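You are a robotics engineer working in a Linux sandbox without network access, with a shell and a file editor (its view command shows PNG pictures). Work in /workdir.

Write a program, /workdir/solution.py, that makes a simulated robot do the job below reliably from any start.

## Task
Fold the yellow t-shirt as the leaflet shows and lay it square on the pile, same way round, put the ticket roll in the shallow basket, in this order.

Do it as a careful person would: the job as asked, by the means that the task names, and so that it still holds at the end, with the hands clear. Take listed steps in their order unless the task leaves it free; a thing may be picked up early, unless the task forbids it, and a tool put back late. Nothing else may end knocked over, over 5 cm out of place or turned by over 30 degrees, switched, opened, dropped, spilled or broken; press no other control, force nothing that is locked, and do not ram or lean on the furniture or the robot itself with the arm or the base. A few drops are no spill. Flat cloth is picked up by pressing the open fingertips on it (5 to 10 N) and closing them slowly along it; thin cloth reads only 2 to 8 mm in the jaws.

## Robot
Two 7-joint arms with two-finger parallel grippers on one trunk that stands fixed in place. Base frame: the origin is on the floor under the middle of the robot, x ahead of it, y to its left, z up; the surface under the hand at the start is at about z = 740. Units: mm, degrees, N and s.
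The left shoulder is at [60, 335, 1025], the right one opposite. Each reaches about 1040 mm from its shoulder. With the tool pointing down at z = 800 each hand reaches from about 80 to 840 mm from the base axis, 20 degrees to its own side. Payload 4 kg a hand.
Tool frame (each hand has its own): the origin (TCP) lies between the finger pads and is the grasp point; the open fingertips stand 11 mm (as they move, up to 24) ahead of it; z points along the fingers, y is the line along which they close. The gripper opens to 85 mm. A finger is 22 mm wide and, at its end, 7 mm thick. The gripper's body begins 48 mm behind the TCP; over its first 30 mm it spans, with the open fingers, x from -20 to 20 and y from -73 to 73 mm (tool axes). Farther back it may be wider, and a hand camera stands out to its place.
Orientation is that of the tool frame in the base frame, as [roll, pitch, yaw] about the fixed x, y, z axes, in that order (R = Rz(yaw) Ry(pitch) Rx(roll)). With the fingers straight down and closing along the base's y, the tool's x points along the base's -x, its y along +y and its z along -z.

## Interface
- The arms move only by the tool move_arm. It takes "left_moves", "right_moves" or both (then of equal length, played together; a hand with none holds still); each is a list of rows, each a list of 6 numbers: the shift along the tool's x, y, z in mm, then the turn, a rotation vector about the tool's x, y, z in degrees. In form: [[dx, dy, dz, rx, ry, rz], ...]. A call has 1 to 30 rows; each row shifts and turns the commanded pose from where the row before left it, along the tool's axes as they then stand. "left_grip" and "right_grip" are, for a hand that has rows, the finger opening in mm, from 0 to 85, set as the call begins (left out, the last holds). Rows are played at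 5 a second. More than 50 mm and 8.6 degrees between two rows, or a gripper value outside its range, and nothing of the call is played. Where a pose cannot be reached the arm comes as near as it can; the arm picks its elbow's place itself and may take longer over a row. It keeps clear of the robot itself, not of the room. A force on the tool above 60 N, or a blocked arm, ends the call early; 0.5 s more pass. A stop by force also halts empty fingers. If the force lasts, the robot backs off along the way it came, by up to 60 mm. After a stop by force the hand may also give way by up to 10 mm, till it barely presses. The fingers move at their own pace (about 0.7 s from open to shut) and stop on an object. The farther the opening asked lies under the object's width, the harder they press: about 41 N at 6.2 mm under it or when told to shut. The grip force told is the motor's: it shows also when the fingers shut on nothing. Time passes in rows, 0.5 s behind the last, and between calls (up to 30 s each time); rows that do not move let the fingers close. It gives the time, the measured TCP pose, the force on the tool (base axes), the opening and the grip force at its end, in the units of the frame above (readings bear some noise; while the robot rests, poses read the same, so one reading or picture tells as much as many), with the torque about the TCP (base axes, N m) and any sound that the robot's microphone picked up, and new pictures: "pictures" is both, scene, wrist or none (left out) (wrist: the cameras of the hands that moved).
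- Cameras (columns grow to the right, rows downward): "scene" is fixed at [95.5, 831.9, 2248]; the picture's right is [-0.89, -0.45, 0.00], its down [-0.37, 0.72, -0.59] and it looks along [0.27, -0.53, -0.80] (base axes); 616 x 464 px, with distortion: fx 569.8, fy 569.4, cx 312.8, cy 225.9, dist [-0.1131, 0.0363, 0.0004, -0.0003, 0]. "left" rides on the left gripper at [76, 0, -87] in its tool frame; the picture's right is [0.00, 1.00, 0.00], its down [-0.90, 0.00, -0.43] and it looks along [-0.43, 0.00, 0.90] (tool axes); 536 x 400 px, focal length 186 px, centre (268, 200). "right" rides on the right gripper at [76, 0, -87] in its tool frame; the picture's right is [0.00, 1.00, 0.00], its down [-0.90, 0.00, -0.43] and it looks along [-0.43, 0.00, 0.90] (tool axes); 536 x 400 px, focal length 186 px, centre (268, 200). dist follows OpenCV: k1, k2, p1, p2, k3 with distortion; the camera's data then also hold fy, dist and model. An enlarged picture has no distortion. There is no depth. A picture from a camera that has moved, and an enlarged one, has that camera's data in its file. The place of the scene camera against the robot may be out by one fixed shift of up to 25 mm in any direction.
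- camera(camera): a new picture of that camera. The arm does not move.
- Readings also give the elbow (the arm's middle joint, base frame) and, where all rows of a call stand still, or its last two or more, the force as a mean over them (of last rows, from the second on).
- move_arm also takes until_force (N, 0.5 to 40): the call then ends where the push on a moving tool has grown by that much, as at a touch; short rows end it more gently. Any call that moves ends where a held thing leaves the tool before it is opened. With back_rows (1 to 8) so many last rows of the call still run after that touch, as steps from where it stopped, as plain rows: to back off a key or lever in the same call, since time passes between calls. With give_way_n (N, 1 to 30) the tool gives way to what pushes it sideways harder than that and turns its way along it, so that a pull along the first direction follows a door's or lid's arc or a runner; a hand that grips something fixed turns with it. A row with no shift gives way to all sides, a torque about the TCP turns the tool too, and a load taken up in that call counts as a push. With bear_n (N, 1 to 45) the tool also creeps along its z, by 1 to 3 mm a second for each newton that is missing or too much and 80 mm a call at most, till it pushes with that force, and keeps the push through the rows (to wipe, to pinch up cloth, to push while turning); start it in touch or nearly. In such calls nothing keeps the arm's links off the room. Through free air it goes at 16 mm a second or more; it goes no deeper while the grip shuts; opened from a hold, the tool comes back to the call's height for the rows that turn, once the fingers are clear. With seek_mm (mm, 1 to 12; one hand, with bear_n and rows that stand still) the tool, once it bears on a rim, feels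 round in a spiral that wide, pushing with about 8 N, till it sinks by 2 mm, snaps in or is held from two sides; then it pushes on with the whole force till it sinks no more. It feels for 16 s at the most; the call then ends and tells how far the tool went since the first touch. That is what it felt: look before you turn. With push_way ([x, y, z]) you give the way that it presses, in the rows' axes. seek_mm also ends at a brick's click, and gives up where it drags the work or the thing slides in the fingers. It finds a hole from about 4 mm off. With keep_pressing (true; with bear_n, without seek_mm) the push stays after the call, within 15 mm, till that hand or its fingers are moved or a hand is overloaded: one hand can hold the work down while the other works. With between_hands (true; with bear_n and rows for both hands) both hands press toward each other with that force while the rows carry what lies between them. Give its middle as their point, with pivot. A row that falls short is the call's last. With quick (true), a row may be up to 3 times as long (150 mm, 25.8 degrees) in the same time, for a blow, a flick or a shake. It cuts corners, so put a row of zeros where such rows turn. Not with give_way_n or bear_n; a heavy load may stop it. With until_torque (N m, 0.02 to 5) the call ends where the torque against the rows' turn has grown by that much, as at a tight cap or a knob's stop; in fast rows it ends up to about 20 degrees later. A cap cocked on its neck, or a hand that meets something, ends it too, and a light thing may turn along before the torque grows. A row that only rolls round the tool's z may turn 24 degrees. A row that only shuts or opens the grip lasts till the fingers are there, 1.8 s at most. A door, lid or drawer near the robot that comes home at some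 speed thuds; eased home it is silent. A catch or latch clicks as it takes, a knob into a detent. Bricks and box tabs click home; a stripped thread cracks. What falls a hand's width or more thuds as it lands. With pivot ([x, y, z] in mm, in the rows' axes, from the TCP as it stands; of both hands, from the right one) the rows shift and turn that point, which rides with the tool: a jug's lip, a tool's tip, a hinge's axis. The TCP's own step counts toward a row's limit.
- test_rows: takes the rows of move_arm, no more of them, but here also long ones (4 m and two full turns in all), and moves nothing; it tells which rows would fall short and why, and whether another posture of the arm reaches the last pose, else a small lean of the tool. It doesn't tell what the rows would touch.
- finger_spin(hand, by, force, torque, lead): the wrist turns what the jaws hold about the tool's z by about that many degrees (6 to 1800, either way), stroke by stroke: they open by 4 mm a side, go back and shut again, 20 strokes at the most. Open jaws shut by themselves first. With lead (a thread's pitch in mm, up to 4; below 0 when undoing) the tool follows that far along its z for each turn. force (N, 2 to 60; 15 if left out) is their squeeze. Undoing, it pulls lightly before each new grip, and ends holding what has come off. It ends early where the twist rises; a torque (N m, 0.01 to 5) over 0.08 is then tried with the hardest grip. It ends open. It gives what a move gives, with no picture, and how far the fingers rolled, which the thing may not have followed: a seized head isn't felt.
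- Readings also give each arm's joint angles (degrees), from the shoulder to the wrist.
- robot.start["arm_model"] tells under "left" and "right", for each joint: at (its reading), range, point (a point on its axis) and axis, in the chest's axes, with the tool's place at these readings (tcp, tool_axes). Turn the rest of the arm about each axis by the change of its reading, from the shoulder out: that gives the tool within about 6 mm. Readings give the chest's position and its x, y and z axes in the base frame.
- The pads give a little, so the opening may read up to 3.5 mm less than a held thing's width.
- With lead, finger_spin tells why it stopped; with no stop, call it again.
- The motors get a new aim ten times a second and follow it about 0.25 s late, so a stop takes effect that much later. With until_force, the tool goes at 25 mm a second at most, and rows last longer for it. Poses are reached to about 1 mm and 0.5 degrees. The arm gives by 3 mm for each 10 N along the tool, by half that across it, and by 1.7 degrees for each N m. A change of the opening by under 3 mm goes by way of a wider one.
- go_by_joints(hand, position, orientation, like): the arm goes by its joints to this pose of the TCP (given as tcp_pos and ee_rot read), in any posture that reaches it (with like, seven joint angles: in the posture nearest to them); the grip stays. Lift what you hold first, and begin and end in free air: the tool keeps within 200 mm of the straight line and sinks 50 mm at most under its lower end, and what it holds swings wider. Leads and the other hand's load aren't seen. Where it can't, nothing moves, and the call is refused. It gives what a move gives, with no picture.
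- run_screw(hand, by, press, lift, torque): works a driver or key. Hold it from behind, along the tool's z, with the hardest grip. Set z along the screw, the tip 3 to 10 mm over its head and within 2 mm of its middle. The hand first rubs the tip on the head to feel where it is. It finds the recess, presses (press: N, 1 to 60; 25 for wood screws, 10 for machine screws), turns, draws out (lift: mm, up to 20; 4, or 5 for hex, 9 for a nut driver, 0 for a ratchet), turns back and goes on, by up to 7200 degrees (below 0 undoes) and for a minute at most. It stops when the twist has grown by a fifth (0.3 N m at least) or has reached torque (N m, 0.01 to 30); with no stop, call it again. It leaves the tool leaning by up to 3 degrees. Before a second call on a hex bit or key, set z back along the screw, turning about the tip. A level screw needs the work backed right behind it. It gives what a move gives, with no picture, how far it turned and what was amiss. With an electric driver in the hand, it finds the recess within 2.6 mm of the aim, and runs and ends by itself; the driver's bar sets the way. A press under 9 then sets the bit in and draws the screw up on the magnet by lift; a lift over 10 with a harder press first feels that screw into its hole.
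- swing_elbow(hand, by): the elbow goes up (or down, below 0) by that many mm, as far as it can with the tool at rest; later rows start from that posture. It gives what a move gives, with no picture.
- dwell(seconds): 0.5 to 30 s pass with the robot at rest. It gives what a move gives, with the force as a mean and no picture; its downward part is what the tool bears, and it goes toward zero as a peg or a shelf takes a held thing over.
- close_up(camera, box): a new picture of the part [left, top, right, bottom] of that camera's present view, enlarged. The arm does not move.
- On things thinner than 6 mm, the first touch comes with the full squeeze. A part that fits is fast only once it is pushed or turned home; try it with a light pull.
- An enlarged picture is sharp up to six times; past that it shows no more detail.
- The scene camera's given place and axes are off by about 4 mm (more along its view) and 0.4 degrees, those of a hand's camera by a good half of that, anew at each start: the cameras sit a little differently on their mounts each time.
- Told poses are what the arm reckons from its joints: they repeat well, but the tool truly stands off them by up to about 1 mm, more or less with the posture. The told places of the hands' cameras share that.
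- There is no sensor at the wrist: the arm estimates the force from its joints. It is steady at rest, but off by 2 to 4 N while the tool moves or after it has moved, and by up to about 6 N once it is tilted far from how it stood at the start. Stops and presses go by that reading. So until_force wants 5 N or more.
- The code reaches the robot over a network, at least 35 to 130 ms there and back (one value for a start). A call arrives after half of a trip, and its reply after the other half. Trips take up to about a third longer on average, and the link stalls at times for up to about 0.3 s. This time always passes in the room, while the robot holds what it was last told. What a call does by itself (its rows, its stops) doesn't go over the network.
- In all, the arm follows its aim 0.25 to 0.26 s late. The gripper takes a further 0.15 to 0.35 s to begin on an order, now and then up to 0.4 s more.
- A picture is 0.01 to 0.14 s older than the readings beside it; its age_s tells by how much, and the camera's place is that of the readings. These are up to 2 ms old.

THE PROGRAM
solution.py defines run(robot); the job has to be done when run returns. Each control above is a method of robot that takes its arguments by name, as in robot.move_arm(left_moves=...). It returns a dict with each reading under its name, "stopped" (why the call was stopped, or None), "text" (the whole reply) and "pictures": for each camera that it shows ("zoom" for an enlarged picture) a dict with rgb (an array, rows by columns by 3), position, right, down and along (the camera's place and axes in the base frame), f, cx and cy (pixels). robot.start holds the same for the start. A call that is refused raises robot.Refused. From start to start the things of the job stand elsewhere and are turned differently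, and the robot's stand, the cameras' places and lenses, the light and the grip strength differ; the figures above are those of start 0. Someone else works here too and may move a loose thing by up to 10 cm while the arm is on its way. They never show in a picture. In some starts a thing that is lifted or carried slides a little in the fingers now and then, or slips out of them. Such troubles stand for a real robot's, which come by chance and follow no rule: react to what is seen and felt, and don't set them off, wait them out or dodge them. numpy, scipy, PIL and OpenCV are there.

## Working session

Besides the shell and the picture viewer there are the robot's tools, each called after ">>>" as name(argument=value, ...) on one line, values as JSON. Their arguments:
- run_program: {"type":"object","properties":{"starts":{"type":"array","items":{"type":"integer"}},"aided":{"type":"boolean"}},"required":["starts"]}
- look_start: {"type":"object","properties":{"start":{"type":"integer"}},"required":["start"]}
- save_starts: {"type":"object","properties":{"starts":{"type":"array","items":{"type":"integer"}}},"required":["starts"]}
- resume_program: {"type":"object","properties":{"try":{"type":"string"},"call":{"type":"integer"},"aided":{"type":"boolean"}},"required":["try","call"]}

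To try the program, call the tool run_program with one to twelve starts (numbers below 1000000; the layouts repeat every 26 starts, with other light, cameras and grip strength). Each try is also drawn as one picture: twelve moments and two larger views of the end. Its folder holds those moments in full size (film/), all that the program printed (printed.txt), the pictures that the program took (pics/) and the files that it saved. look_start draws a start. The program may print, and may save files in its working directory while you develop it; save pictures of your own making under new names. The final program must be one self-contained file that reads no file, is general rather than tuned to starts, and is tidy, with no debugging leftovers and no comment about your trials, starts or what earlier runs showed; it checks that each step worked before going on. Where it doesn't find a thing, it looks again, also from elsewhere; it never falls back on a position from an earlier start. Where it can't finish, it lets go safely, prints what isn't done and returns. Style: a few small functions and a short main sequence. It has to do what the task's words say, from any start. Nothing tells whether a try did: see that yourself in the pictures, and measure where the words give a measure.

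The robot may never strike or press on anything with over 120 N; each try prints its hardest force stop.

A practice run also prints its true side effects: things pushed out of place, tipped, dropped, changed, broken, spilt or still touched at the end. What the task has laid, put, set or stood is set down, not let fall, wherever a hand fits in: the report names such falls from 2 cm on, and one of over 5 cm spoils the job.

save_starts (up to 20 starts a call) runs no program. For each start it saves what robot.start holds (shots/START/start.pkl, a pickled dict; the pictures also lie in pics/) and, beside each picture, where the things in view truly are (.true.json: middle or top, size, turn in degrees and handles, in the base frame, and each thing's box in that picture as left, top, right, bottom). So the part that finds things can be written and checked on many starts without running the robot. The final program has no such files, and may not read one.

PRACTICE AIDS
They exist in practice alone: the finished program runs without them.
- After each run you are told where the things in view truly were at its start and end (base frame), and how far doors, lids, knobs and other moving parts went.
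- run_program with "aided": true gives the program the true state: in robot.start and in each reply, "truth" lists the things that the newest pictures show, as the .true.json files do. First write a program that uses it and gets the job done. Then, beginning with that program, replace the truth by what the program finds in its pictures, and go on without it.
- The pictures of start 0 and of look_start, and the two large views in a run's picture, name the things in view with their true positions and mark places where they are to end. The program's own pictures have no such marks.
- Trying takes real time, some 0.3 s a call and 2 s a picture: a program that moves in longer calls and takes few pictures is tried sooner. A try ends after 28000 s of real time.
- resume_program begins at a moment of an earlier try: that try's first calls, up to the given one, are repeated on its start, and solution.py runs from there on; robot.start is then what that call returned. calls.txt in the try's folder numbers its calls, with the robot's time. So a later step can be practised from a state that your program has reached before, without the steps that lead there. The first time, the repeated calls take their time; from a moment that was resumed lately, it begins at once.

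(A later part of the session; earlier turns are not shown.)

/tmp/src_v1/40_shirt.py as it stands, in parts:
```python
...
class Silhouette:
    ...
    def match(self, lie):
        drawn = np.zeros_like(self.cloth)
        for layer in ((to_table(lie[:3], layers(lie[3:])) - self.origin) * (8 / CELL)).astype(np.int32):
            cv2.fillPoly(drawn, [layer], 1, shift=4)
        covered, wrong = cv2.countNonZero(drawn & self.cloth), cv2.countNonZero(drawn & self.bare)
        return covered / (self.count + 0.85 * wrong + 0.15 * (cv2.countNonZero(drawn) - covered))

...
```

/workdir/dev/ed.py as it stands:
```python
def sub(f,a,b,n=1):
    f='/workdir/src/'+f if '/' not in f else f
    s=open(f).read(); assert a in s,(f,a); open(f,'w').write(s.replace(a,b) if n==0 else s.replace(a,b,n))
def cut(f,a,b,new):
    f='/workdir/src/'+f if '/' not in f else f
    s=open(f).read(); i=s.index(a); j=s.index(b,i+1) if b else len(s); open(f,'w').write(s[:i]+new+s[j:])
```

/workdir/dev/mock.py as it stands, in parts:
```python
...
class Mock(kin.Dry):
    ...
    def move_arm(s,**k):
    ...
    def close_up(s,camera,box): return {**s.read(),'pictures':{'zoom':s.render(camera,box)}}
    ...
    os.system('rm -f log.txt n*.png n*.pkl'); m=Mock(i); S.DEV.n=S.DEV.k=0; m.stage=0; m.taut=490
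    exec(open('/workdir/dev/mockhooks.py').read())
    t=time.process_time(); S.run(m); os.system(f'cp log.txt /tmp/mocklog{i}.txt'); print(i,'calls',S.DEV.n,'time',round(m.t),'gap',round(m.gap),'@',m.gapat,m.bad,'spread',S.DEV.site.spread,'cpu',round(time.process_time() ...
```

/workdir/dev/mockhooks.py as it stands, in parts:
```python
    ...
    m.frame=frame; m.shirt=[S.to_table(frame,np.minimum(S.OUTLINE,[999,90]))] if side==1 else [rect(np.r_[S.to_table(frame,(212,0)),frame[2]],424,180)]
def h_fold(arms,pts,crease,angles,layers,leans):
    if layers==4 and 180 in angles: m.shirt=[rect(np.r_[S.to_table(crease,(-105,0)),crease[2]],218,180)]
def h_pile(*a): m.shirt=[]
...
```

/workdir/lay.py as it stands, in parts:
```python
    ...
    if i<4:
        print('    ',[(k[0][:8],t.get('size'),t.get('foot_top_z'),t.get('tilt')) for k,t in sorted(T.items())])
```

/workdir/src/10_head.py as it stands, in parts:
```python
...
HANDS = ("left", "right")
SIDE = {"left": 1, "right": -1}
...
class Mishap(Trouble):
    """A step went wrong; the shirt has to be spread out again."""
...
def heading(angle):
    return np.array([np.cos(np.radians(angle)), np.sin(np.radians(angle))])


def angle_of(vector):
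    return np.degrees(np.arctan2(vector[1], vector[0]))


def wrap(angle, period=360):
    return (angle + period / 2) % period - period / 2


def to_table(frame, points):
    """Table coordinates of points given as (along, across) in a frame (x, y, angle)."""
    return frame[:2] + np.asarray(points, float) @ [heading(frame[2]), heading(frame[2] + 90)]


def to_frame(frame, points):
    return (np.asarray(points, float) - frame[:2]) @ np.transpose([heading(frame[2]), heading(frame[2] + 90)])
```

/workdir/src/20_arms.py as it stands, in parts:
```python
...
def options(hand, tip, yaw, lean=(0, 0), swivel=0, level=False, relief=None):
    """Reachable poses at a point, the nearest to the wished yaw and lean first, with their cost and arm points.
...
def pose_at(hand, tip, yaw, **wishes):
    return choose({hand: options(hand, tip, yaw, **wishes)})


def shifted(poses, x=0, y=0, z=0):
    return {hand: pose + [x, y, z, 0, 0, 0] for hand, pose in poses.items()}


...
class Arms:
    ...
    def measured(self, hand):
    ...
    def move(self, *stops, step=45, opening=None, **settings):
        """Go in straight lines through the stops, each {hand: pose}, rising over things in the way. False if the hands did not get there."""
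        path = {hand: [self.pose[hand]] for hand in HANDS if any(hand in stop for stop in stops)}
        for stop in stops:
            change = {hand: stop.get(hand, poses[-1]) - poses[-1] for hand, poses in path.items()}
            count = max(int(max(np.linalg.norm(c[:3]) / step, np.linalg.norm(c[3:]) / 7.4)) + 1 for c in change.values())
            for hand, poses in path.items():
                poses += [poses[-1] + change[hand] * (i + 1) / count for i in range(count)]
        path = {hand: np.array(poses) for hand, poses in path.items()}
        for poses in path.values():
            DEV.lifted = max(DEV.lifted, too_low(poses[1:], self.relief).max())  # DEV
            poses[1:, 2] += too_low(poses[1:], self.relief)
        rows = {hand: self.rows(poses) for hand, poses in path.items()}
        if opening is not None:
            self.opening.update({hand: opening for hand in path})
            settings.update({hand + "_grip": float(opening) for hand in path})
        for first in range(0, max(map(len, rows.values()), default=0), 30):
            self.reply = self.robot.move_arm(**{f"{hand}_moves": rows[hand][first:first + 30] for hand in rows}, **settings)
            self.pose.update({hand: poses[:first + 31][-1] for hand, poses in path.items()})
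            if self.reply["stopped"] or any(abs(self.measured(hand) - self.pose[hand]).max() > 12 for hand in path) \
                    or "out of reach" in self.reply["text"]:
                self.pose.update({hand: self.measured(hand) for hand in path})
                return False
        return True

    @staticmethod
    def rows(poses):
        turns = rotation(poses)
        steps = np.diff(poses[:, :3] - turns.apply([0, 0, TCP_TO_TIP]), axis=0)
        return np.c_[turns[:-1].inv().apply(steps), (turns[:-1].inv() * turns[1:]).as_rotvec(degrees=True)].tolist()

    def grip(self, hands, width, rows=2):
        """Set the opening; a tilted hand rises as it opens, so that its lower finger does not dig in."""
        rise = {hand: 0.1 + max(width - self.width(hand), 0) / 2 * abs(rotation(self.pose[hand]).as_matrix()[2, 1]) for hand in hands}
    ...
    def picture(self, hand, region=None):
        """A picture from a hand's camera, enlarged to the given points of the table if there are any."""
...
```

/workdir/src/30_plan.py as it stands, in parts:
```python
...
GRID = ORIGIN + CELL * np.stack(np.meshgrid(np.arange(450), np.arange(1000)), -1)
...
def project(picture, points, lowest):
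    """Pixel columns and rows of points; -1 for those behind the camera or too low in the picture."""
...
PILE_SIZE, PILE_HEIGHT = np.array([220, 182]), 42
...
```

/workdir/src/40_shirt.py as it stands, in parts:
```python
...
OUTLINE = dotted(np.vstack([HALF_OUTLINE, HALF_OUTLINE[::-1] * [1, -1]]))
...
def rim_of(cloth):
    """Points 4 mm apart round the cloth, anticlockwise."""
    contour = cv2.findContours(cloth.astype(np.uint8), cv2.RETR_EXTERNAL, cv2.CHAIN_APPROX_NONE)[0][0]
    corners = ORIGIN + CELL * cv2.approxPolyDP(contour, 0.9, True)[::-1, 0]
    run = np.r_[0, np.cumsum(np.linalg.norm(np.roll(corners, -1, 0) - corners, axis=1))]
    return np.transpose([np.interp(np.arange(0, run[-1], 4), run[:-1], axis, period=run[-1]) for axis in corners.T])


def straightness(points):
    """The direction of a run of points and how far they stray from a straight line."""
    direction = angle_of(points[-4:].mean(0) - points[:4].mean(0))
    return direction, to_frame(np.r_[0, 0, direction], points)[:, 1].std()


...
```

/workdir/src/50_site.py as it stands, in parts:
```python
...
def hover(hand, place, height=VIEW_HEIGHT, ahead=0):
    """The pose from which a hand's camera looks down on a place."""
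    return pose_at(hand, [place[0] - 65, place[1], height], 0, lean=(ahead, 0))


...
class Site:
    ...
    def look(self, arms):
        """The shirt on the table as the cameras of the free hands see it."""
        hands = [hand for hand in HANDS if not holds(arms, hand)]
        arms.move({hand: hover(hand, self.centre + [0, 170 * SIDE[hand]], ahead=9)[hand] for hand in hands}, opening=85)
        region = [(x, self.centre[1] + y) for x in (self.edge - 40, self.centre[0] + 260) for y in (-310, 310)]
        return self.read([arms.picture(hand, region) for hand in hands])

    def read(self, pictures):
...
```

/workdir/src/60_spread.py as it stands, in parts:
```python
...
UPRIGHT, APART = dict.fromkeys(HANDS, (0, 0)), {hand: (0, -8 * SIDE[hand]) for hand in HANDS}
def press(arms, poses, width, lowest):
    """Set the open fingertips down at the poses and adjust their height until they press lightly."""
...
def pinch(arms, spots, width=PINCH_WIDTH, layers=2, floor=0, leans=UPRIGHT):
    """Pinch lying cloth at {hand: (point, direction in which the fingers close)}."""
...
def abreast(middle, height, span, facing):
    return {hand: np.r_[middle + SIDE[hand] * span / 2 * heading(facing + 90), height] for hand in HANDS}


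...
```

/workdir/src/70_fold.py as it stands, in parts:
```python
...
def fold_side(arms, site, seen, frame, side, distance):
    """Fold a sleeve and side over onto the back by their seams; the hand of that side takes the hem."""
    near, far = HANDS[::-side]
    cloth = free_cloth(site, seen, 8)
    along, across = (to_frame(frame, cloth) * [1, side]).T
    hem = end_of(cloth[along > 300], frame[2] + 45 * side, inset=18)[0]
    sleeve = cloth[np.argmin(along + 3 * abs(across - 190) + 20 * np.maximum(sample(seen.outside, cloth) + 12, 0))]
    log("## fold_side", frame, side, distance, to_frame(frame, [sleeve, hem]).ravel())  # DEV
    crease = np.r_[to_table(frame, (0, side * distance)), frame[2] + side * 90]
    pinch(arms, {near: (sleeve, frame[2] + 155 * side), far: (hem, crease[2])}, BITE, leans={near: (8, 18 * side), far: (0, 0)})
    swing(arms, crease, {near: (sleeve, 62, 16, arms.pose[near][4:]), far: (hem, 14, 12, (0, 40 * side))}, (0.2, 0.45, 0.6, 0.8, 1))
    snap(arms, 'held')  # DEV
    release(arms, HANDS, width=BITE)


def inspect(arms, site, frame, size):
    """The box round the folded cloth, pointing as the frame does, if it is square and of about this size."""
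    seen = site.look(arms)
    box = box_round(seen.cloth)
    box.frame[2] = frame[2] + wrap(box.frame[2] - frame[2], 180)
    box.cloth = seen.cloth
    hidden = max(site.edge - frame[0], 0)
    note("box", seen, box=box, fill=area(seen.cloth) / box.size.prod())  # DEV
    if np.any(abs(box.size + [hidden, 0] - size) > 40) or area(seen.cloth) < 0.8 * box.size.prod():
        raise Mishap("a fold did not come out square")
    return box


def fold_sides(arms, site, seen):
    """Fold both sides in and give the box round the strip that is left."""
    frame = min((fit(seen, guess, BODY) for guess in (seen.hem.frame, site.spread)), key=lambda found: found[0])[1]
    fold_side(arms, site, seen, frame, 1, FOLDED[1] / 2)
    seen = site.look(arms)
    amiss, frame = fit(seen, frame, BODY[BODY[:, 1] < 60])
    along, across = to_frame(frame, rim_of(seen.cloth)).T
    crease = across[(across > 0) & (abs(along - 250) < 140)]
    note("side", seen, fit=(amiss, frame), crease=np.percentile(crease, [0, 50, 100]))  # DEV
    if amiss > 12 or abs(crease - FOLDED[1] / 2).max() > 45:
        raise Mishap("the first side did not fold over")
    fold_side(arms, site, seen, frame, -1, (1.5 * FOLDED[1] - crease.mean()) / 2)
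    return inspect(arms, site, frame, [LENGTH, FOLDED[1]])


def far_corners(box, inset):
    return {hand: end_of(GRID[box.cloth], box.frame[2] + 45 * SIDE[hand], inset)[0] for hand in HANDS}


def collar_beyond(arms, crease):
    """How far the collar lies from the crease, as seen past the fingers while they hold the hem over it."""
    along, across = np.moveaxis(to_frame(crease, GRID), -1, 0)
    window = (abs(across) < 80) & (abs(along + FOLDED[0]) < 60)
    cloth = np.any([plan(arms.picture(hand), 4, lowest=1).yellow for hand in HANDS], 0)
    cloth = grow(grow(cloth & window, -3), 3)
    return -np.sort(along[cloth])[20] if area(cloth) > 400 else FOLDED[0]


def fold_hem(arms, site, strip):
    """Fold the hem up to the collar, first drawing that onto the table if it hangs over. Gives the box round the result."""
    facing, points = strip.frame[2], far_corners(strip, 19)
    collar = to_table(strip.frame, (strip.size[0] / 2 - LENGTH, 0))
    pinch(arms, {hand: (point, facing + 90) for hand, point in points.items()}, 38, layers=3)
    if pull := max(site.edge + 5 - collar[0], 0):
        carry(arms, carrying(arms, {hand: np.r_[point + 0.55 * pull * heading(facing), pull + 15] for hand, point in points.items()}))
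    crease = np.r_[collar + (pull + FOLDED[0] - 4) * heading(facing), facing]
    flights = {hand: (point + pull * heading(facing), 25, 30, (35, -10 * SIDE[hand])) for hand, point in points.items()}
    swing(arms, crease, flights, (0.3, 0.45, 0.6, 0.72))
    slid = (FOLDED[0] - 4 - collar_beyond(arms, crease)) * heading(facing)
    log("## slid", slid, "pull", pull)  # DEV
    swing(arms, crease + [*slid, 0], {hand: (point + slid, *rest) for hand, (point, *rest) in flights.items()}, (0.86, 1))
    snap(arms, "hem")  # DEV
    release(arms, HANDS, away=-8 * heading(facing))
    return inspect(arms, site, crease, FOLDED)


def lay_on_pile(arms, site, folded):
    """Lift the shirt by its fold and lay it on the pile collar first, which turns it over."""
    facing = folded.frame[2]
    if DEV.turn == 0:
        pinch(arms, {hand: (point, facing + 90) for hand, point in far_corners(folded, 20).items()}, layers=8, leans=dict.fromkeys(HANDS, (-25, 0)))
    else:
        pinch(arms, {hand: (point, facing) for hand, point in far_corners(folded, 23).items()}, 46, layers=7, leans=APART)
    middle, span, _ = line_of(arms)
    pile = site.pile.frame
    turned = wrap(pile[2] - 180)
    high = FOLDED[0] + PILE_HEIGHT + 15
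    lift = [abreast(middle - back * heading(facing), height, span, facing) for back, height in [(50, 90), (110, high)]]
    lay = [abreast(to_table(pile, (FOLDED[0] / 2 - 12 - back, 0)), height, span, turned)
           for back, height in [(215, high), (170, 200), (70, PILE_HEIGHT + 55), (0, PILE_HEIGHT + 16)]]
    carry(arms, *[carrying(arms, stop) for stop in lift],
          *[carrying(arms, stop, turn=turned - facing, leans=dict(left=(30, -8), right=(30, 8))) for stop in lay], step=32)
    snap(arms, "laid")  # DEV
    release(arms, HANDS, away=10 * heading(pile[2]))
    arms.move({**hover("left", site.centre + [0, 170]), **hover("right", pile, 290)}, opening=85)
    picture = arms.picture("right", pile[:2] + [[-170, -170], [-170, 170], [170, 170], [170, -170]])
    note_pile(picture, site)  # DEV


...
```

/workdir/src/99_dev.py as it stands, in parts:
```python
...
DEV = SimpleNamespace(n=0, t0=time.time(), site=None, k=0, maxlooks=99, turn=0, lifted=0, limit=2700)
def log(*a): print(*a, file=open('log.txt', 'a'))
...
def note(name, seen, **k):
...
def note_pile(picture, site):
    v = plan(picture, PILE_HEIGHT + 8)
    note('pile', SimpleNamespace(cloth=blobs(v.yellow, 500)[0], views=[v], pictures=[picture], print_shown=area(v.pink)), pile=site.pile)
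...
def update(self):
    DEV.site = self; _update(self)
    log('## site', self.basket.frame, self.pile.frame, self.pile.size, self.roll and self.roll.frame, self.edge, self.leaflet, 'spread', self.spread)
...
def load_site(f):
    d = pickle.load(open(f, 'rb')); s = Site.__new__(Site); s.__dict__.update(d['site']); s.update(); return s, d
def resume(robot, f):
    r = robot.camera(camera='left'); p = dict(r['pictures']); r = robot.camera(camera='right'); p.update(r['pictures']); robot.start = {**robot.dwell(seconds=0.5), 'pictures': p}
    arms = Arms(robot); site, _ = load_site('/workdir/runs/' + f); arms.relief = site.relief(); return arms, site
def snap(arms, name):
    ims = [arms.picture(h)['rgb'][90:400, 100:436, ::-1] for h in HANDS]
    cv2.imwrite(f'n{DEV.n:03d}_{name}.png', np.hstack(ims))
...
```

View /workdir/pics/m.png

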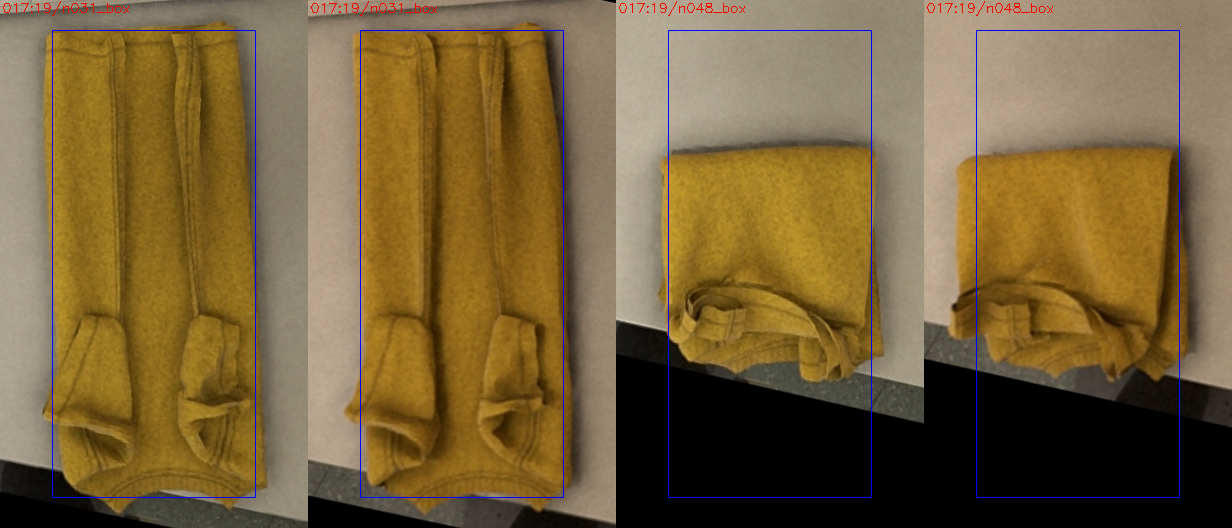

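```bash
cd /workdir && cp -r src /tmp/src_v2 && python3 - <<'E'
import json,glob
s=set()
for f in glob.glob('/workdir/shots/*/pics/*scene*.true.json'):
    d=json.load(open(f))
    for t in (d if isinstance(d,list) else d.get('things',d)):
        if 'folded' in t['name']: s.add((tuple(t['size']),tuple(t['foot_top_z'])))
print(s)
import sys; sys.path.insert(0,'dev')
from ed import *
cut('20_arms.py','        rows = {hand: self.rows(poses)','    @staticmethod','''        if opening is not None:
            self.opening.update({hand: opening for hand in path})
            settings.update({hand + "_grip": float(opening) for hand in path})
        self.reply = self.robot.move_arm(**{hand + "_moves": self.rows(poses[:31]) for hand, poses in path.items()}, **settings)
        self.pose.update({hand: poses[:31][-1] for hand, poses in path.items()})
        short = max(abs(self.measured(hand) - self.pose[hand]).max() for hand in path)
        if self.reply["stopped"] or short > 12 or "out of reach" in self.reply["text"]:
            self.pose.update({hand: self.measured(hand) for hand in path})
        rest = [dict(zip(path, poses)) for poses in zip(*path.values())][31:]
        return not self.reply["stopped"] and short < 20 and (not rest or self.move(*rest, step=step, **settings))

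''')
sub('40_shirt.py','def straightness(','''def square_in(cloth, facing):
    """The rectangle that folded cloth fills, pointing about this way, and how far the rim strays out of it and into it."""
    rim = rim_of(cloth)
    chords = (np.roll(rim, 10, 0) - rim) @ [1, 1j]
    frame = np.r_[0, 0, facing + wrap(np.angle(np.sum(chords ** 4), deg=True) / 4 - facing, 90)]
    low, high = np.percentile(to_frame(frame, GRID[cloth]), [5, 95], axis=0)
    frame[:2], size = to_table(frame, (low + high) / 2), (high - low) / 0.9
    strays = (abs(to_frame(frame, rim)) - size / 2).max(1)
    return SimpleNamespace(frame=frame, size=size, cloth=cloth, bulge=strays.max(), dent=-strays.min())


def straightness(''')
cut('70_fold.py','def inspect(','def fold_sides','''def inspect(arms, site, frame, size):
    """The rectangle of the folded cloth, pointing as the frame does, if it is square and of about this size."""
    seen = site.look(arms)
    box = square_in(seen.cloth, frame[2])
    hidden = max(site.edge - frame[0], 0)
    note("box", seen, box=box, bulge=round(box.bulge), dent=round(box.dent))  # DEV
    if np.any(abs(box.size + [hidden, 0] - size) > 40) or box.bulge > 30 or box.dent > 40:
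        raise Mishap("a fold did not come out square")
    return box


''')
cut('70_fold.py','def far_corners','def collar_beyond','''def far_points(box, inset):
    """Where the hands take the far edge of folded cloth: near its corners, this far in from the edge."""
    along, across = to_frame(box.frame, GRID[box.cloth]).T
    aside = {hand: SIDE[hand] * (box.size[1] / 2 - 22) for hand in HANDS}
    return {hand: to_table(box.frame, (along[abs(across - y) < 4].max() - inset, y)) for hand, y in aside.items()}


''')
sub('70_fold.py','far_corners(strip, 19)','far_points(strip, 14)')
sub('70_fold.py','pinch(arms, {hand: (point, facing + 90) for hand, point in points.items()}, 38, layers=3)','pinch(arms, {hand: (point, facing) for hand, point in points.items()}, layers=3, leans=APART)')
sub('70_fold.py','''    log("## slid"''','''    snap(arms, "mid")  # DEV
    log("## slid"''')
cut('70_fold.py','    if DEV.turn == 0','    middle, span, _','''    pinch(arms, {hand: (point, facing) for hand, point in far_points(folded, 8).items()}, layers=5, leans=APART)
    snap(arms, "fold")  # DEV
''')
sub('70_fold.py','FOLDED[0] / 2 - 12 - back','FOLDED[0] / 2 - 22 - back')
sub('70_fold.py','[(215, high), (170, 200), (70, PILE_HEIGHT + 55), (0, PILE_HEIGHT + 16)]','[(195, high), (160, 200), (65, PILE_HEIGHT + 55), (0, PILE_HEIGHT + 14)]')
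sub('70_fold.py','near: (sleeve, 62, 16,','near: (sleeve, 62, 7,')
sub('99_dev.py',"turn=0, ","")
sub('/workdir/dev/mockhooks.py','''def h_fold(arms,pts,crease,angles,layers,leans):
    if layers==4 and 180 in angles:''','''def h_fold(arms,crease,flights,parts):
    if len(parts)==2:''')
E
cat > exp.py <<'E'
def experiment(robot):
    arms, site = resume(robot, '011_start19/n066_spread.pkl')
    lay_on_pile(arms, site, fold_hem(arms, site, fold_sides(arms, site, site.look(arms))))
    pile = site.pile.frame
    region = pile[:2] + [[-170, -170], [-170, 170], [170, 170], [170, -170]]
    def side():
        p = robot.close_up(camera='left', box=[330, 60, 536, 220])['pictures']['zoom']; cv2.imwrite(f'n{DEV.n:03d}_sideview.jpg', p['rgb'][..., ::-1])
    side()
    # drag test: press near the right edge and pull 25 mm to the right
    pose = pose_at('right', [*to_table(pile, (0, 55)), PILE_HEIGHT + 12], pile[2] + 90, level=True)
    press(arms, pose, 85, PILE_HEIGHT + 2)
    arms.move(shifted({'right': arms.pose['right']}, *25 * heading(pile[2] + 90)), step=6)
    arms.move(shifted({'right': arms.pose['right']}, z=60), hover('right', pile, 290))
    note_pile(arms.picture('right', region), site); side()
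E
./build.sh && python3 dev/mock.py 19 0 18 2>&1 | cut -c1-300 | tail; ./build.sh exp.py
```

```text
{((189.0, 229.0, 21.0), (738.0, 762.0)), ((189.0, 229.0, 21.0), (761.0, 782.0))}
19 calls 132 time 192 gap 27 @ 80 [] spread [292.   8.  16.] cpu 13
0 calls 139 time 210 gap 12 @ 82 [] spread [ 208.  -164.9   -8. ] cpu 13
18 calls 132 time 193 gap 6 @ 70 [] spread [ 280.  -180.2    0. ] cpu 14
```

>>> resume_program(try="011_start19", call=66, aided=true)

```text
start 19: the program ran to its end; ended at 239 s after 76 calls; force stops 0; side effects: none; picture: runs/018_start19/film.png
truly, at the start (base frame, mm): yellow t-shirt middle [490.0, 457.0, 782.0], its own corners (two of the hem, then the upper outer ends) [[466.0, 426.0, 746.0], [486.0, 482.0, 745.0], [480.0, 544.0, 745.0], [528.0, 398.0, 745.0]], the middle of its top edge [488.0, 502.0, 796.0], 18% lying open; ticket roll middle [748.0, -164.0, 755.0], turned -102.0 degrees; shallow basket middle [481.0, 459.0, 770.0], turned -99.0 degrees; raffle lollipop carton middle [780.0, 525.0, 890.0], turned -92.0 degrees; raffle lollipop carton middle [780.0, 525.0, 790.0], turned -88.0 degrees; folded yellow t-shirt middle [464.0, -292.0, 771.0], turned -113.0 degrees; folded yellow t-shirt middle [473.0, -287.0, 750.0], turned -116.0 degrees
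truly, at the end (base frame, mm): yellow t-shirt middle [451.0, -292.0, 797.0], its own corners (two of the hem, then the upper outer ends) [[549.0, -259.0, 785.0], [498.0, -341.0, 793.0], [476.0, -381.0, 789.0], [530.0, -223.0, 790.0]], the middle of its top edge [555.0, -348.0, 784.0], 31% lying open; ticket roll middle [748.0, -164.0, 755.0], turned -102.0 degrees; shirt basket top [481.0, 459.0, 744.0], turned -99.0 degrees; folded yellow t-shirt middle [464.0, -292.0, 771.0], turned -113.0 degrees; folded yellow t-shirt middle [473.0, -287.0, 750.0], turned -116.0 degrees; shallow basket middle [481.0, 459.0, 770.0], turned -99.0 degrees; mint chew carton middle [780.0, -447.0, 890.0], turned -93.0 degrees
```

```bash
cd /workdir; ./lg 018_start19 30 80 170 | grep -v 'pinch>press' ; V=1 python3 dev/ex.py 018 5 'n0[3-9]*.png' 280
```

```text
 truth [[670,164,754],[670,124,762],[370,-44,760],[329,129,759]] [286,2,742] 0.54 775.0
 truth [[670,164,754],[670,125,762],[370,-44,760],[329,129,759]] [286,2,742] 0.54 775.0
35 [286|185] pinch>grip l[651 208 768][-72 3 -9] F[-2 -1 8] w3.7 r[691 63 768][-87 -1 18] F[-2 1 7] w2.0 
 truth [[676,169,765],[680,136,753],[384,-42,760],[342,135,759]] [299,7,742] 0.53 775.0
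36 [294|186] fold_hem>carry l[658 212 794][-72 0 -9] F[-2 -2 -1] w3.7 r[697 65 790][-87 3 18] F[0 -1 1] w2.0 
 truth [[676,167,792],[683,137,767],[392,-40,760],[350,137,759]] [307,9,742] 0.52 793.0
37 [320|189.5] swing>carry l[398 131 882][-72 18 -15] F[-1 -1 0] w3.7 r[438 -14 878][-87 33 12] F[0 2 2] w2.0 
 truth [[410,86,882],[407,9,831],[392,-40,760],[349,137,758]] [307,9,742] 0.32 882.0
 truth [[410,86,882],[407,7,831],[392,-40,760],[349,137,758]] [307,9,742] 0.32 882.0
 truth [[410,86,882],[407,9,832],[392,-40,760],[349,137,758]] [307,9,742] 0.32 882.0
 truth [[410,86,882],[407,7,831],[392,-40,760],[349,137,758]] [307,9,742] 0.32 882.0
 truth [[410,86,882],[407,8,831],[392,-40,760],[349,137,758]] [307,9,742] 0.32 882.0
## slid [-3. -1.] pull 14.070253803148603
42 [345|191.9] swing>carry l[304 100 796][-72 -6 -21] F[-1 0 -1] w3.1 r[339 -43 796][-87 27 3] F[0 1 1] w2.0 
 truth [[306,58,795],[333,-9,746],[383,-46,749],[319,128,753]] [296,-2,742] 0.29 796.0
45 [366|194.3] release>grip l[305 100 799][-72 -6 -21] F[-1 0 -1] w36.4 r[339 -43 803][-87 27 3] F[0 1 2] w36.0 
 truth [[285,44,771],[334,-9,747],[383,-47,750],[322,128,757]] [296,-2,742] 0.29 793.0
46 [377|195.5] fold_hem>release l[285 108 896][-72 -6 -21] F[-1 0 -1] w36.4 r[304 -47 900][-87 27 3] F[-1 1 2] w36.0 
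 truth [[283,44,750],[334,-9,746],[383,-47,750],[321,128,757]] [296,-2,742] 0.29 783.0
47 [381|198.5] inspect>look l[420 237 1114][0 9 0] F[-1 0 -2] w84.7 r[420 -103 1114][0 9 0] F[1 0 2] w85.3 
## n049_box area 40904.0 print 0.0 {'box': (([387.7,43.9,22.9]),([207.5,195.5])),'bulge': 14,'dent': 14}
 truth [[284,44,750],[334,-9,746],[383,-47,750],[321,128,757]] [296,-2,742] 0.29 783.0
 truth [[285,45,750],[334,-9,747],[383,-47,750],[323,129,758]] [296,-1,742] 0.29 783.0
 truth [[286,45,750],[334,-9,747],[383,-47,750],[323,129,758]] [296,-1,742] 0.29 783.0
54 [495|208.2] pinch>grip l[444 152 771][113 3 -5] F[0 -1 7] w5.4 r[504 8 771][-67 -2 6] F[0 2 9] w5.4 
 truth [[295,49,750],[341,-8,747],[390,-47,751],[329,131,758]] [303,0,742] 0.28 783.0
57 [634|215.3] lay_on_pile>carry l[507 -232 921][68 28 -9]  w5.1 r[454 -379 922][-112 24 10] F[1 3 2] w5.1 GUARD 10
 truth [[571,-261,785],[511,-348,785],[485,-381,782],[548,-224,791]] [586,-354,745] 0.19 921.0
58 [700|218.3] lay_on_pile>carry l[392 -182 824][68 36 -15] F[1 1 0] w5.1 r[348 -338 820][-112 3 21] F[0 1 1] w5.1 
 truth [[547,-257,787],[497,-341,794],[472,-379,791],[528,-221,790]] [554,-342,783] 0.28 821.0
61 [727|219.9] release>grip l[392 -182 834][68 36 -15] F[1 2 -1] w36.0 r[348 -338 821][-112 3 21] F[0 1 1] w36.0 
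 truth [[548,-257,786],[498,-341,793],[474,-379,790],[529,-221,789]] [554,-343,784] 0.29 821.0
62 [743|221.6] lay_on_pile>release l[352 -170 927][68 36 -15] F[1 1 0] w36.0 r[324 -344 919][-112 3 21] F[-2 2 0] w36.0 
 truth [[548,-257,786],[497,-341,793],[474,-379,790],[529,-221,790]] [554,-343,784] 0.3 821.0
63 [748|225.3] experiment>lay_on_pile l[424 237 1114][-1 0 0] F[0 -1 -1] w85.3 r[395 -292 1055][0 0 0] F[0 0 2] w85.3 
## n064_pile area 44568.0 print 1916.0 {'pile': (([461.1,-290.4,157.9]),([219.5,180.6]))}
66 [754|229] experiment>press r[438 -344 841][68 0 0] F[1 1 0] w85.3 
67 [761|230.1] experiment>press r[438 -343 818][68 0 0] F[1 0 0] w85.3 
 truth [[548,-257,786],[498,-340,791],[474,-379,789],[529,-221,790]] [555,-343,784] 0.3 821.0
68 [768|230.9] experiment>press r[438 -343 816][68 0 0] F[0 1 2] w85.3 
 truth [[548,-257,786],[498,-340,791],[474,-380,788],[529,-221,790]] [555,-343,784] 0.3 820.0
69 [774|231.7] experiment>press r[438 -343 815][68 0 0] F[1 -1 2] w85.3 GUARD 1
 truth [[548,-257,786],[498,-340,790],[474,-380,788],[529,-221,790]] [556,-343,784] 0.3 820.0
70 [781|232.4] experiment>press r[438 -343 815][68 0 0] F[0 -1 1] w85.3 GUARD 2
71 [787|233.2] experiment>press r[438 -343 815][68 0 0] F[0 -1 1] w85.3 GUARD 3
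72 [794|234] experiment>press r[438 -343 815][68 0 0] F[0 -1 1] w85.3 GUARD 2
73 [809|235.5] experiment r[428 -366 815][68 0 0] F[1 1 1] w85.3 
 truth [[548,-259,786],[497,-341,793],[474,-381,788],[529,-223,791]] [554,-348,783] 0.3 826.0
74 [828|238.6] experiment r[395 -292 1055][0 0 0] F[2 -1 2] w85.3 
 truth [[549,-259,785],[498,-341,793],[476,-381,789],[530,-223,790]] [555,-348,784] 0.31 821.0
## n075_pile area 45184.0 print 1948.0 {'pile': (([461.1,-290.4,157.9]),([219.5,180.6]))}
```

View /workdir/pics/m.png

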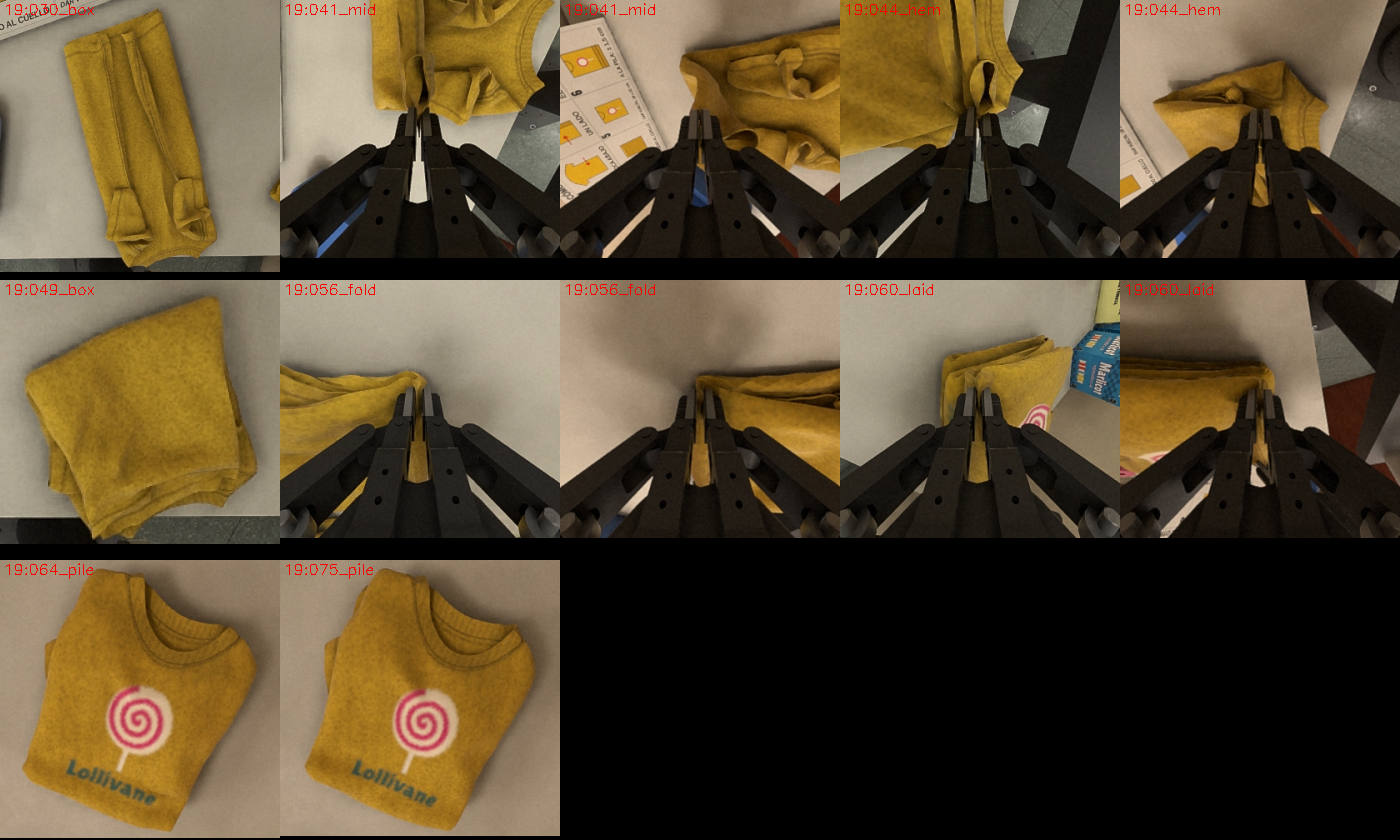

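```bash
cd /workdir && ./lg 018_start19 9 29 170 | grep -v 'pinch>press' | grep -v '^ truth' ; grep 'n030' runs/018_start19/log.txt | cut -c1-200; V=1 L=235 K=1.1 python3 dev/pv.py 14 4 runs/018_start19/n030_box.pkl runs/018_start19/n049_box.pkl runs/018_start19/n064_pile.pkl; python3 - <<'E'
import cv2,glob,numpy as np
m=cv2.imread('/workdir/pics/m.png'); s=cv2.imread(sorted(glob.glob('/workdir/runs/018_start19/*sideview.jpg'))[0]); 
s=cv2.resize(s,(500,int(500*s.shape[0]/s.shape[1]))); o=np.zeros((m.shape[0],500,3),'u1'); o[:s.shape[0]]=s
cv2.imwrite('/workdir/pics/m.png',np.hstack([m[:,:m.shape[1]*3//4],o]))
E
```

```text
10 [50|143.8] pinch>grip l[654 257 766][13 0 0] F[0 -2 5] w2.7 r[310 219 767][78 4 18] F[0 0 8] w2.7 
11 [80|147] swing>carry l[671 160 775][14 3 39] F[0 -2 1] w2.4 r[340 84 774][78 3 18] F[-1 -1 0] w2.7 
14 [98|148.9] release>grip l[671 159 784][14 3 39] F[0 -2 0] w31.6 r[340 84 774][78 3 18] F[-1 0 2] w31.6 
15 [110|150.2] fold_side>release l[655 140 878][14 3 39] F[0 -2 0] w31.6 r[325 75 872][78 3 18] F[0 -1 0] w31.6 
16 [120|153.8] fold_sides>look l[421 238 1114][0 9 0] F[1 0 1] w85.3 r[421 -102 1114][0 9 0]  w85.3 
## n018_side area 110640.0 print 0.0 {'fit': ((8.104),([286.1,-15.1,22.7])),'crease': ([93.6,104.3,116.5])}
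## fold_side [286.1 -15.1 22.7] -1 83.0128396761242 [77.6 -176.7 396.1 -148.2]
22 [192|165] pinch>grip l[425 -141 768][-73 7 -20] F[0 1 6] w4.8 r[706 1 766][23 6 3] F[1 1 8] w4.4 
23 [222|168.7] swing>carry l[375 -24 773][-72 6 -21] F[-1 -1 2] w4.8 r[656 109 779][22 15 -6] F[0 2 3] w4.1 
26 [235|170.3] release>grip l[375 -24 772][-72 6 -21] F[-1 -1 1] w31.6 r[656 109 782][22 15 -6] F[0 4 0] w32.0 
27 [243|172.2] fold_side>release l[358 -13 870][-72 6 -21] F[0 0 -1] w31.6 r[635 113 879][22 15 -6] F[1 2 0] w32.0 
28 [247|175.8] inspect>look l[421 236 1114][0 9 0] F[-1 -1 -2] w85.3 r[421 -103 1114][0 9 0] F[2 0 2] w85.3 
## n030_box area 77940.0 print 0.0 {'box': (([482.2,76.3,18.4]),([419.6,184.9])),'bulge': 17,'dent': 16}
## n030_box area 77940.0 print 0.0 {'box': (array([482.2,  76.3,  18.4]), array([419.6, 184.9])), 'bulge': 17, 'dent': 16}
```

View /workdir/pics/m.png

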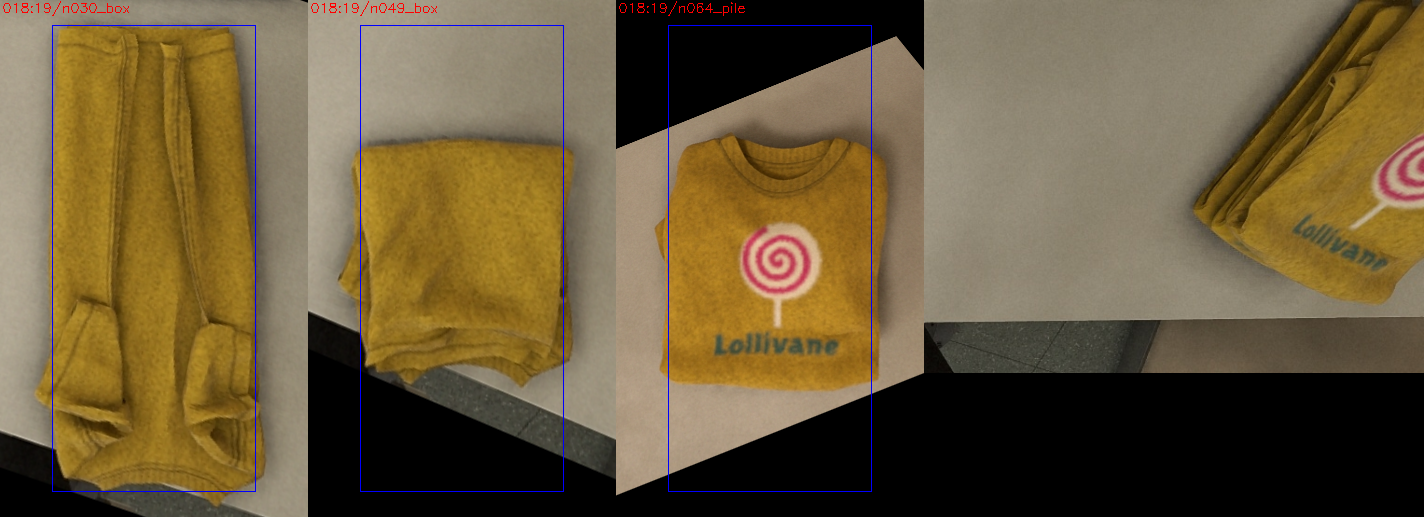

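```bash
cd /workdir && ./lg 018_start19 0 16 170 | grep -e truth -e '##' | uniq; python3 - <<'E'
import cv2,numpy as np
a=[cv2.imread(f) for f in('/workdir/runs/011_start19/n066_spread.png','/workdir/runs/017_start19/n019_side.png','/workdir/runs/018_start19/n018_side.png')]
cv2.imwrite('/workdir/pics/m.png',cv2.resize(np.hstack(a),None,fx=.72,fy=.72,interpolation=cv2.INTER_AREA))
E
```

```text
 truth [[652,271,743],[736,-27,742],[403,-162,753],[309,268,748]] [290,11,742] 0.96 767.0
## site [479.2 462.3 80.5] [461.1 -290.4 157.9] [219.5 180.6] [743.5 -157.5 -45. ] 288.0 [711.4 169.6 15.4] spread [288. 9.6 16. ]
## fold_side [285.9 24.7 13.7] 1 90.0 [71.3 189.8 410.7 139.7]
 truth [[650,274,741],[736,-27,742],[403,-162,753],[309,268,749]] [290,11,742] 0.96 767.0
 truth [[655,257,742],[735,-22,746],[406,-159,754],[304,266,748]] [289,16,742] 0.95 766.0
 truth [[674,175,758],[735,-21,747],[406,-159,754],[330,128,755]] [289,11,742] 0.74 772.0
 truth [[674,175,757],[735,-21,747],[406,-159,754],[330,128,755]] [289,11,742] 0.74 772.0
 truth [[672,171,762],[735,-21,747],[406,-159,754],[332,131,763]] [289,11,742] 0.74 773.0
 truth [[659,173,754],[728,-11,746],[406,-160,754],[320,126,759]] [282,-3,741] 0.74 773.0
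## n018_side area 110640.0 print 0.0 {'fit': ((8.104),([286.1,-15.1,22.7])),'crease': ([93.6,104.3,116.5])}
## fold_side [286.1 -15.1 22.7] -1 83.0128396761242 [77.6 -176.7 396.1 -148.2]
```

View /workdir/pics/m.png

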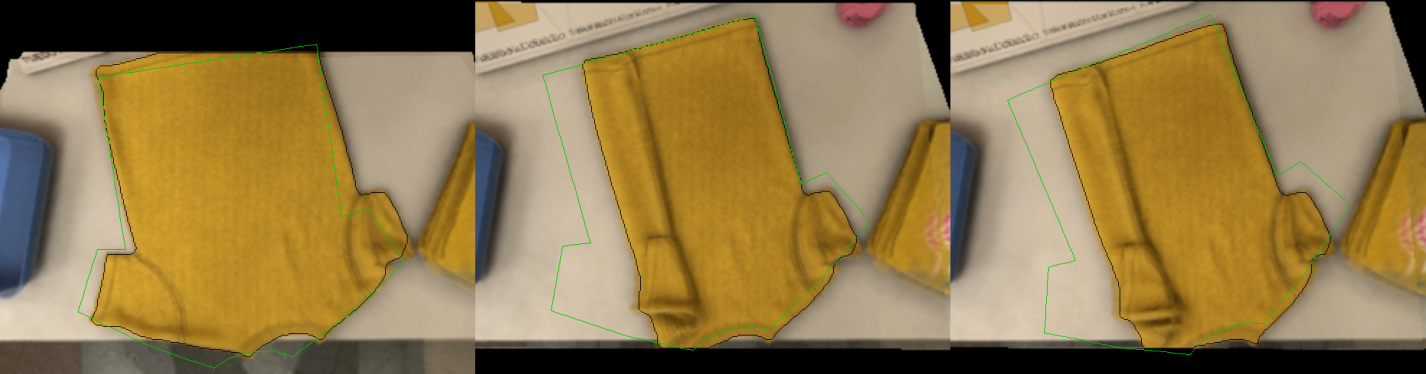

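```bash
cd /workdir && cat > dev/looks.py <<'E'
import sys,glob,re,pickle,ast,numpy as np
sys.path.insert(0,'/workdir'); import solution as S
S.log=lambda *a:None
def looks(pat):
    for lf in sorted(glob.glob(f'/workdir/runs/{pat}*/log.txt')):
        tr=None; L=open(lf).read().split('\n')
        for l in L:
            if l.startswith('   truth'):
                m=re.match(r'\s*truth (\[\[.*\]\]) (\[.*\]) (\S+) (\S+)',l); tr=(np.array(ast.literal_eval(m[1])),np.array(ast.literal_eval(m[2])),float(m[3]),float(m[4]))
            m=re.match(r'## (n\d+_\w+)',l)
            if m:
                f=lf[:-7]+m[1]+'.pkl'
                yield f,tr
def load(f):
    site,d=S.load_site(f); return site,site.read(d['pictures'])
E
cd /tmp && python3 - <<'E'
import sys; sys.path.insert(0,'/workdir/dev')
from looks import *
import cv2
ims=[]
for f,tr in list(looks('011'))+list(looks('010')):
    if tr is None or tr[2]<.88 or 'spread' not in f: continue
    try: site,seen=load(f)
    except Exception as e: print(f,e); continue
    c,n=tr[:2]; mid=c[:2,:2].mean(0); fr=np.r_[mid,S.angle_of(mid-n[:2])]; fr[:2]=S.to_table(fr,(-424,0))
    print(f[-32:],tr[2],'neck',S.to_frame(fr,n[:2]),'corners',S.to_frame(fr,c[:,:2]).ravel(),'print',seen.print_shown)
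    a,cc=np.meshgrid(np.arange(450,-50,-1.),np.arange(270,-270,-1.),indexing='ij'); P=S.to_table(fr,np.dstack([a,cc]))
    p=seen.pictures[0]; u,v=S.project(p,np.dstack([P,np.full(a.shape,743)]),9); im=cv2.remap(np.ascontiguousarray(p['rgb'][...,::-1]),u,v,1)
    cv2.polylines(im,[np.c_[270-S.OUTLINE[:,1],450-S.OUTLINE[:,0]].astype('i4')],True,(255,0,0),1); ims.append(im)
ims=ims[:6]
while len(ims)%3: ims.append(ims[0]*0)
cv2.imwrite('/workdir/pics/m.png',cv2.resize(np.vstack([np.hstack(ims[i:i+3]) for i in range(0,len(ims),3)]),None,fx=.8,fy=.8,interpolation=cv2.INTER_AREA))
E
```

```text
runs/011_start19/n066_spread.pkl 0.96 neck [ 5. -0.] corners [ 423.   154.8  425.  -154.8   68.2 -196.8   91.4  242.8] print 0.0
/runs/011_start6/n066_spread.pkl 0.93 neck [10.  0.] corners [ 430.9  144.6  417.1 -144.6   78.2 -220.5   91.8  203.2] print 0.0
/runs/011_start8/n099_spread.pkl 0.88 neck [18.9  0. ] corners [ 423.6  131.5  424.4 -131.5   83.3 -178.8   85.7  173.3] print 0.0
```

View /workdir/pics/m.png

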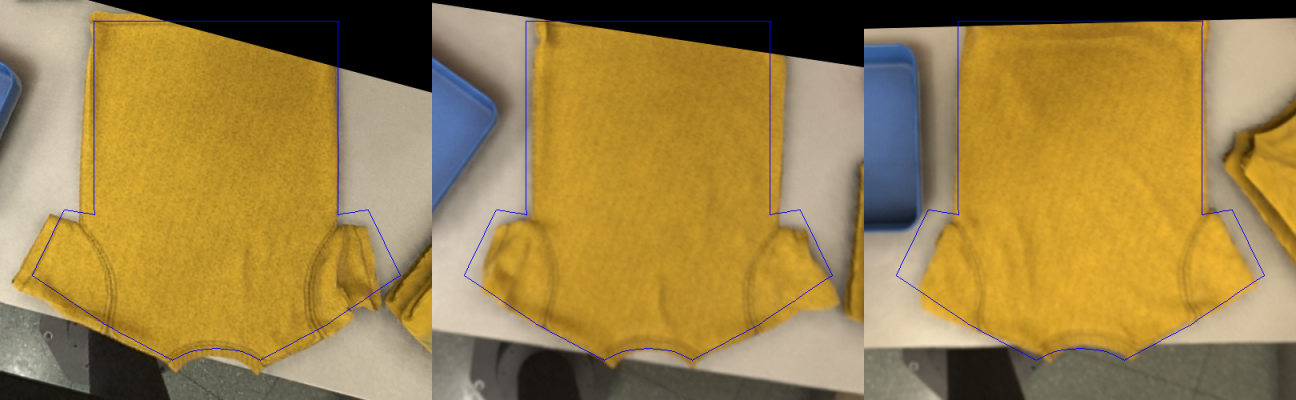

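```bash
cd /tmp && python3 - <<'E'
import sys,json,glob; sys.path.insert(0,'/workdir'); import solution as S, numpy as np
for i in range(26):
    d=json.load(open(glob.glob(f'/workdir/shots/{i}/pics/*scene*.true.json')[0])); d=d if isinstance(d,list) else d['things']
    p=[t for t in d if 'folded' in t['name']]
    if not p:
        for f in glob.glob(f'/workdir/shots/{i}/pics/*.true.json'):
            e=json.load(open(f)); p+=[t for t in (e if isinstance(e,list) else e['things']) if 'folded' in t['name']]
    p=max(p,key=lambda t:t['centre'][2]); turn=S.wrap(p['yaw']+90,180); fr=np.r_[p['centre'][:2],turn+180]; out=[]
    for back,h in [(195,275),(160,200),(65,97),(0,56)]:
        st=S.abreast(S.to_table(fr,(87-back,0)),h,136,turn)
        try: o=S.options('left',st['left'],turn-90,(20,-20),30)[0][0]; out.append(o[3:].astype(int).tolist())
        except S.OutOfReach: out.append(None)
    print(i,p['centre'][:2],round(turn),out)
E
```

```text
0 [451.0, -505.0] 16 [[-74, 30, -30], [-74, 24, -27], [-74, 21, -24], [-74, 21, -21]]
1 [489.0, -315.0] 8 [[-82, 21, -21], [-82, 21, -21], [-82, 21, -21], [-82, 21, -21]]Traceback (most recent call last):
  File "<stdin>", line 8, in <module>
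ValueError: max() iterable argument is empty
```

```bash
cd /tmp && python3 - <<'E'
import sys,json,glob; sys.path.insert(0,'/workdir'); import solution as S, numpy as np
for i in range(26):
    T=[]
    for f in glob.glob(f'/workdir/shots/{i}/pics/*.true.json'):
        e=json.load(open(f)); T+=(e if isinstance(e,list) else e['things'])
    p=[t for t in T if 'folded' in t['name']]; g=lambda n:next(([int(v) for v in t['centre'][:2]]+[int(t.get('yaw',0))] for t in T if t['name']==n),None)
    if not p: print(i,'-',g('shallow basket'),g('ticket roll')); continue
    p=max(p,key=lambda t:t['centre'][2]); turn=S.wrap(p['yaw']+90,180); fr=np.r_[p['centre'][:2],turn+180]; out=[]
    for back,h in [(195,275),(0,56)]:
        st=S.abreast(S.to_table(fr,(87-back,0)),h,136,turn)
        try: o=S.options('left',st['left'],turn-90,(20,-20),30)[0][0]; out.append(o[3:].astype(int).tolist())
        except S.OutOfReach: out.append(None)
    print(i,[int(v) for v in p['centre'][:2]],round(turn),out,g('shallow basket'),g('ticket roll'))
E
```

```text
0 [451, -505] 16 [[-74, 30, -30], [-74, 21, -21]] [460, 148, -102] [785, -459, 9]
1 [489, -315] 8 [[-82, 21, -21], [-82, 21, -21]] [486, 384, -90] [735, -332, -91]
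2 - [452, 228, -64] [636, -509, -88]
3 - [510, 346, -100] [749, -233, -117]
4 - [556, 362, -83] [775, -379, 168]
5 - [523, 93, -121] [743, -547, 85]
6 [582, -335] 3 [[-87, 27, -27], [-87, 21, -21]] [629, 359, -117] [780, -265, 142]
7 - [495, 340, -86] [773, -465, -147]
8 [481, -388] 35 [[-55, 21, -21], [-55, 21, -21]] [540, 227, -89] [705, -381, -57]
9 [458, -502] -12 [[-102, 33, -42], [-102, 21, -21]] [459, 107, -97] [563, -680, -155]
10 - [466, 331, -74] [761, -383, -14]
11 [485, -316] 9 [[-81, 21, -21], [-81, 21, -21]] [493, 369, -81] [757, -353, 52]
12 - [627, 152, -55] [779, -462, 144]
13 [423, -372] 2 [[-88, 21, -21], [-88, 21, -21]] [457, 367, -77] [771, -386, 131]
14 - [530, 267, -115] [677, -499, 151]
15 - [399, 735, -106] [719, -46, 128]
16 [522, -497] -1 [[-91, 36, -42], [-91, 21, -21]] [508, 267, -114] [774, -386, 98]
17 - [464, 391, -108] [617, -170, 45]
18 [435, -590] 4 [[-86, 36, -48], [-86, 21, -33]] [488, 194, -112] [756, -443, 165]
19 [464, -292] -23 [[-113, 21, -21], [-113, 21, -21]] [481, 459, -99] [748, -164, -102]
20 - [510, 339, -104] [735, -346, -173]
21 - [454, 466, -62] [634, -263, 66]
22 [468, -410] 5 [[-85, 21, -27], [-85, 21, -21]] [529, 324, -62] [662, -434, 65]
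23 - [533, 289, -98] [717, -504, -107]
24 [442, -346] 1 [[-89, 21, -21], [-89, 21, -21]] [466, 398, -78] [694, -410, 29]
25 - [566, 310, -119] [746, -325, 72]
```

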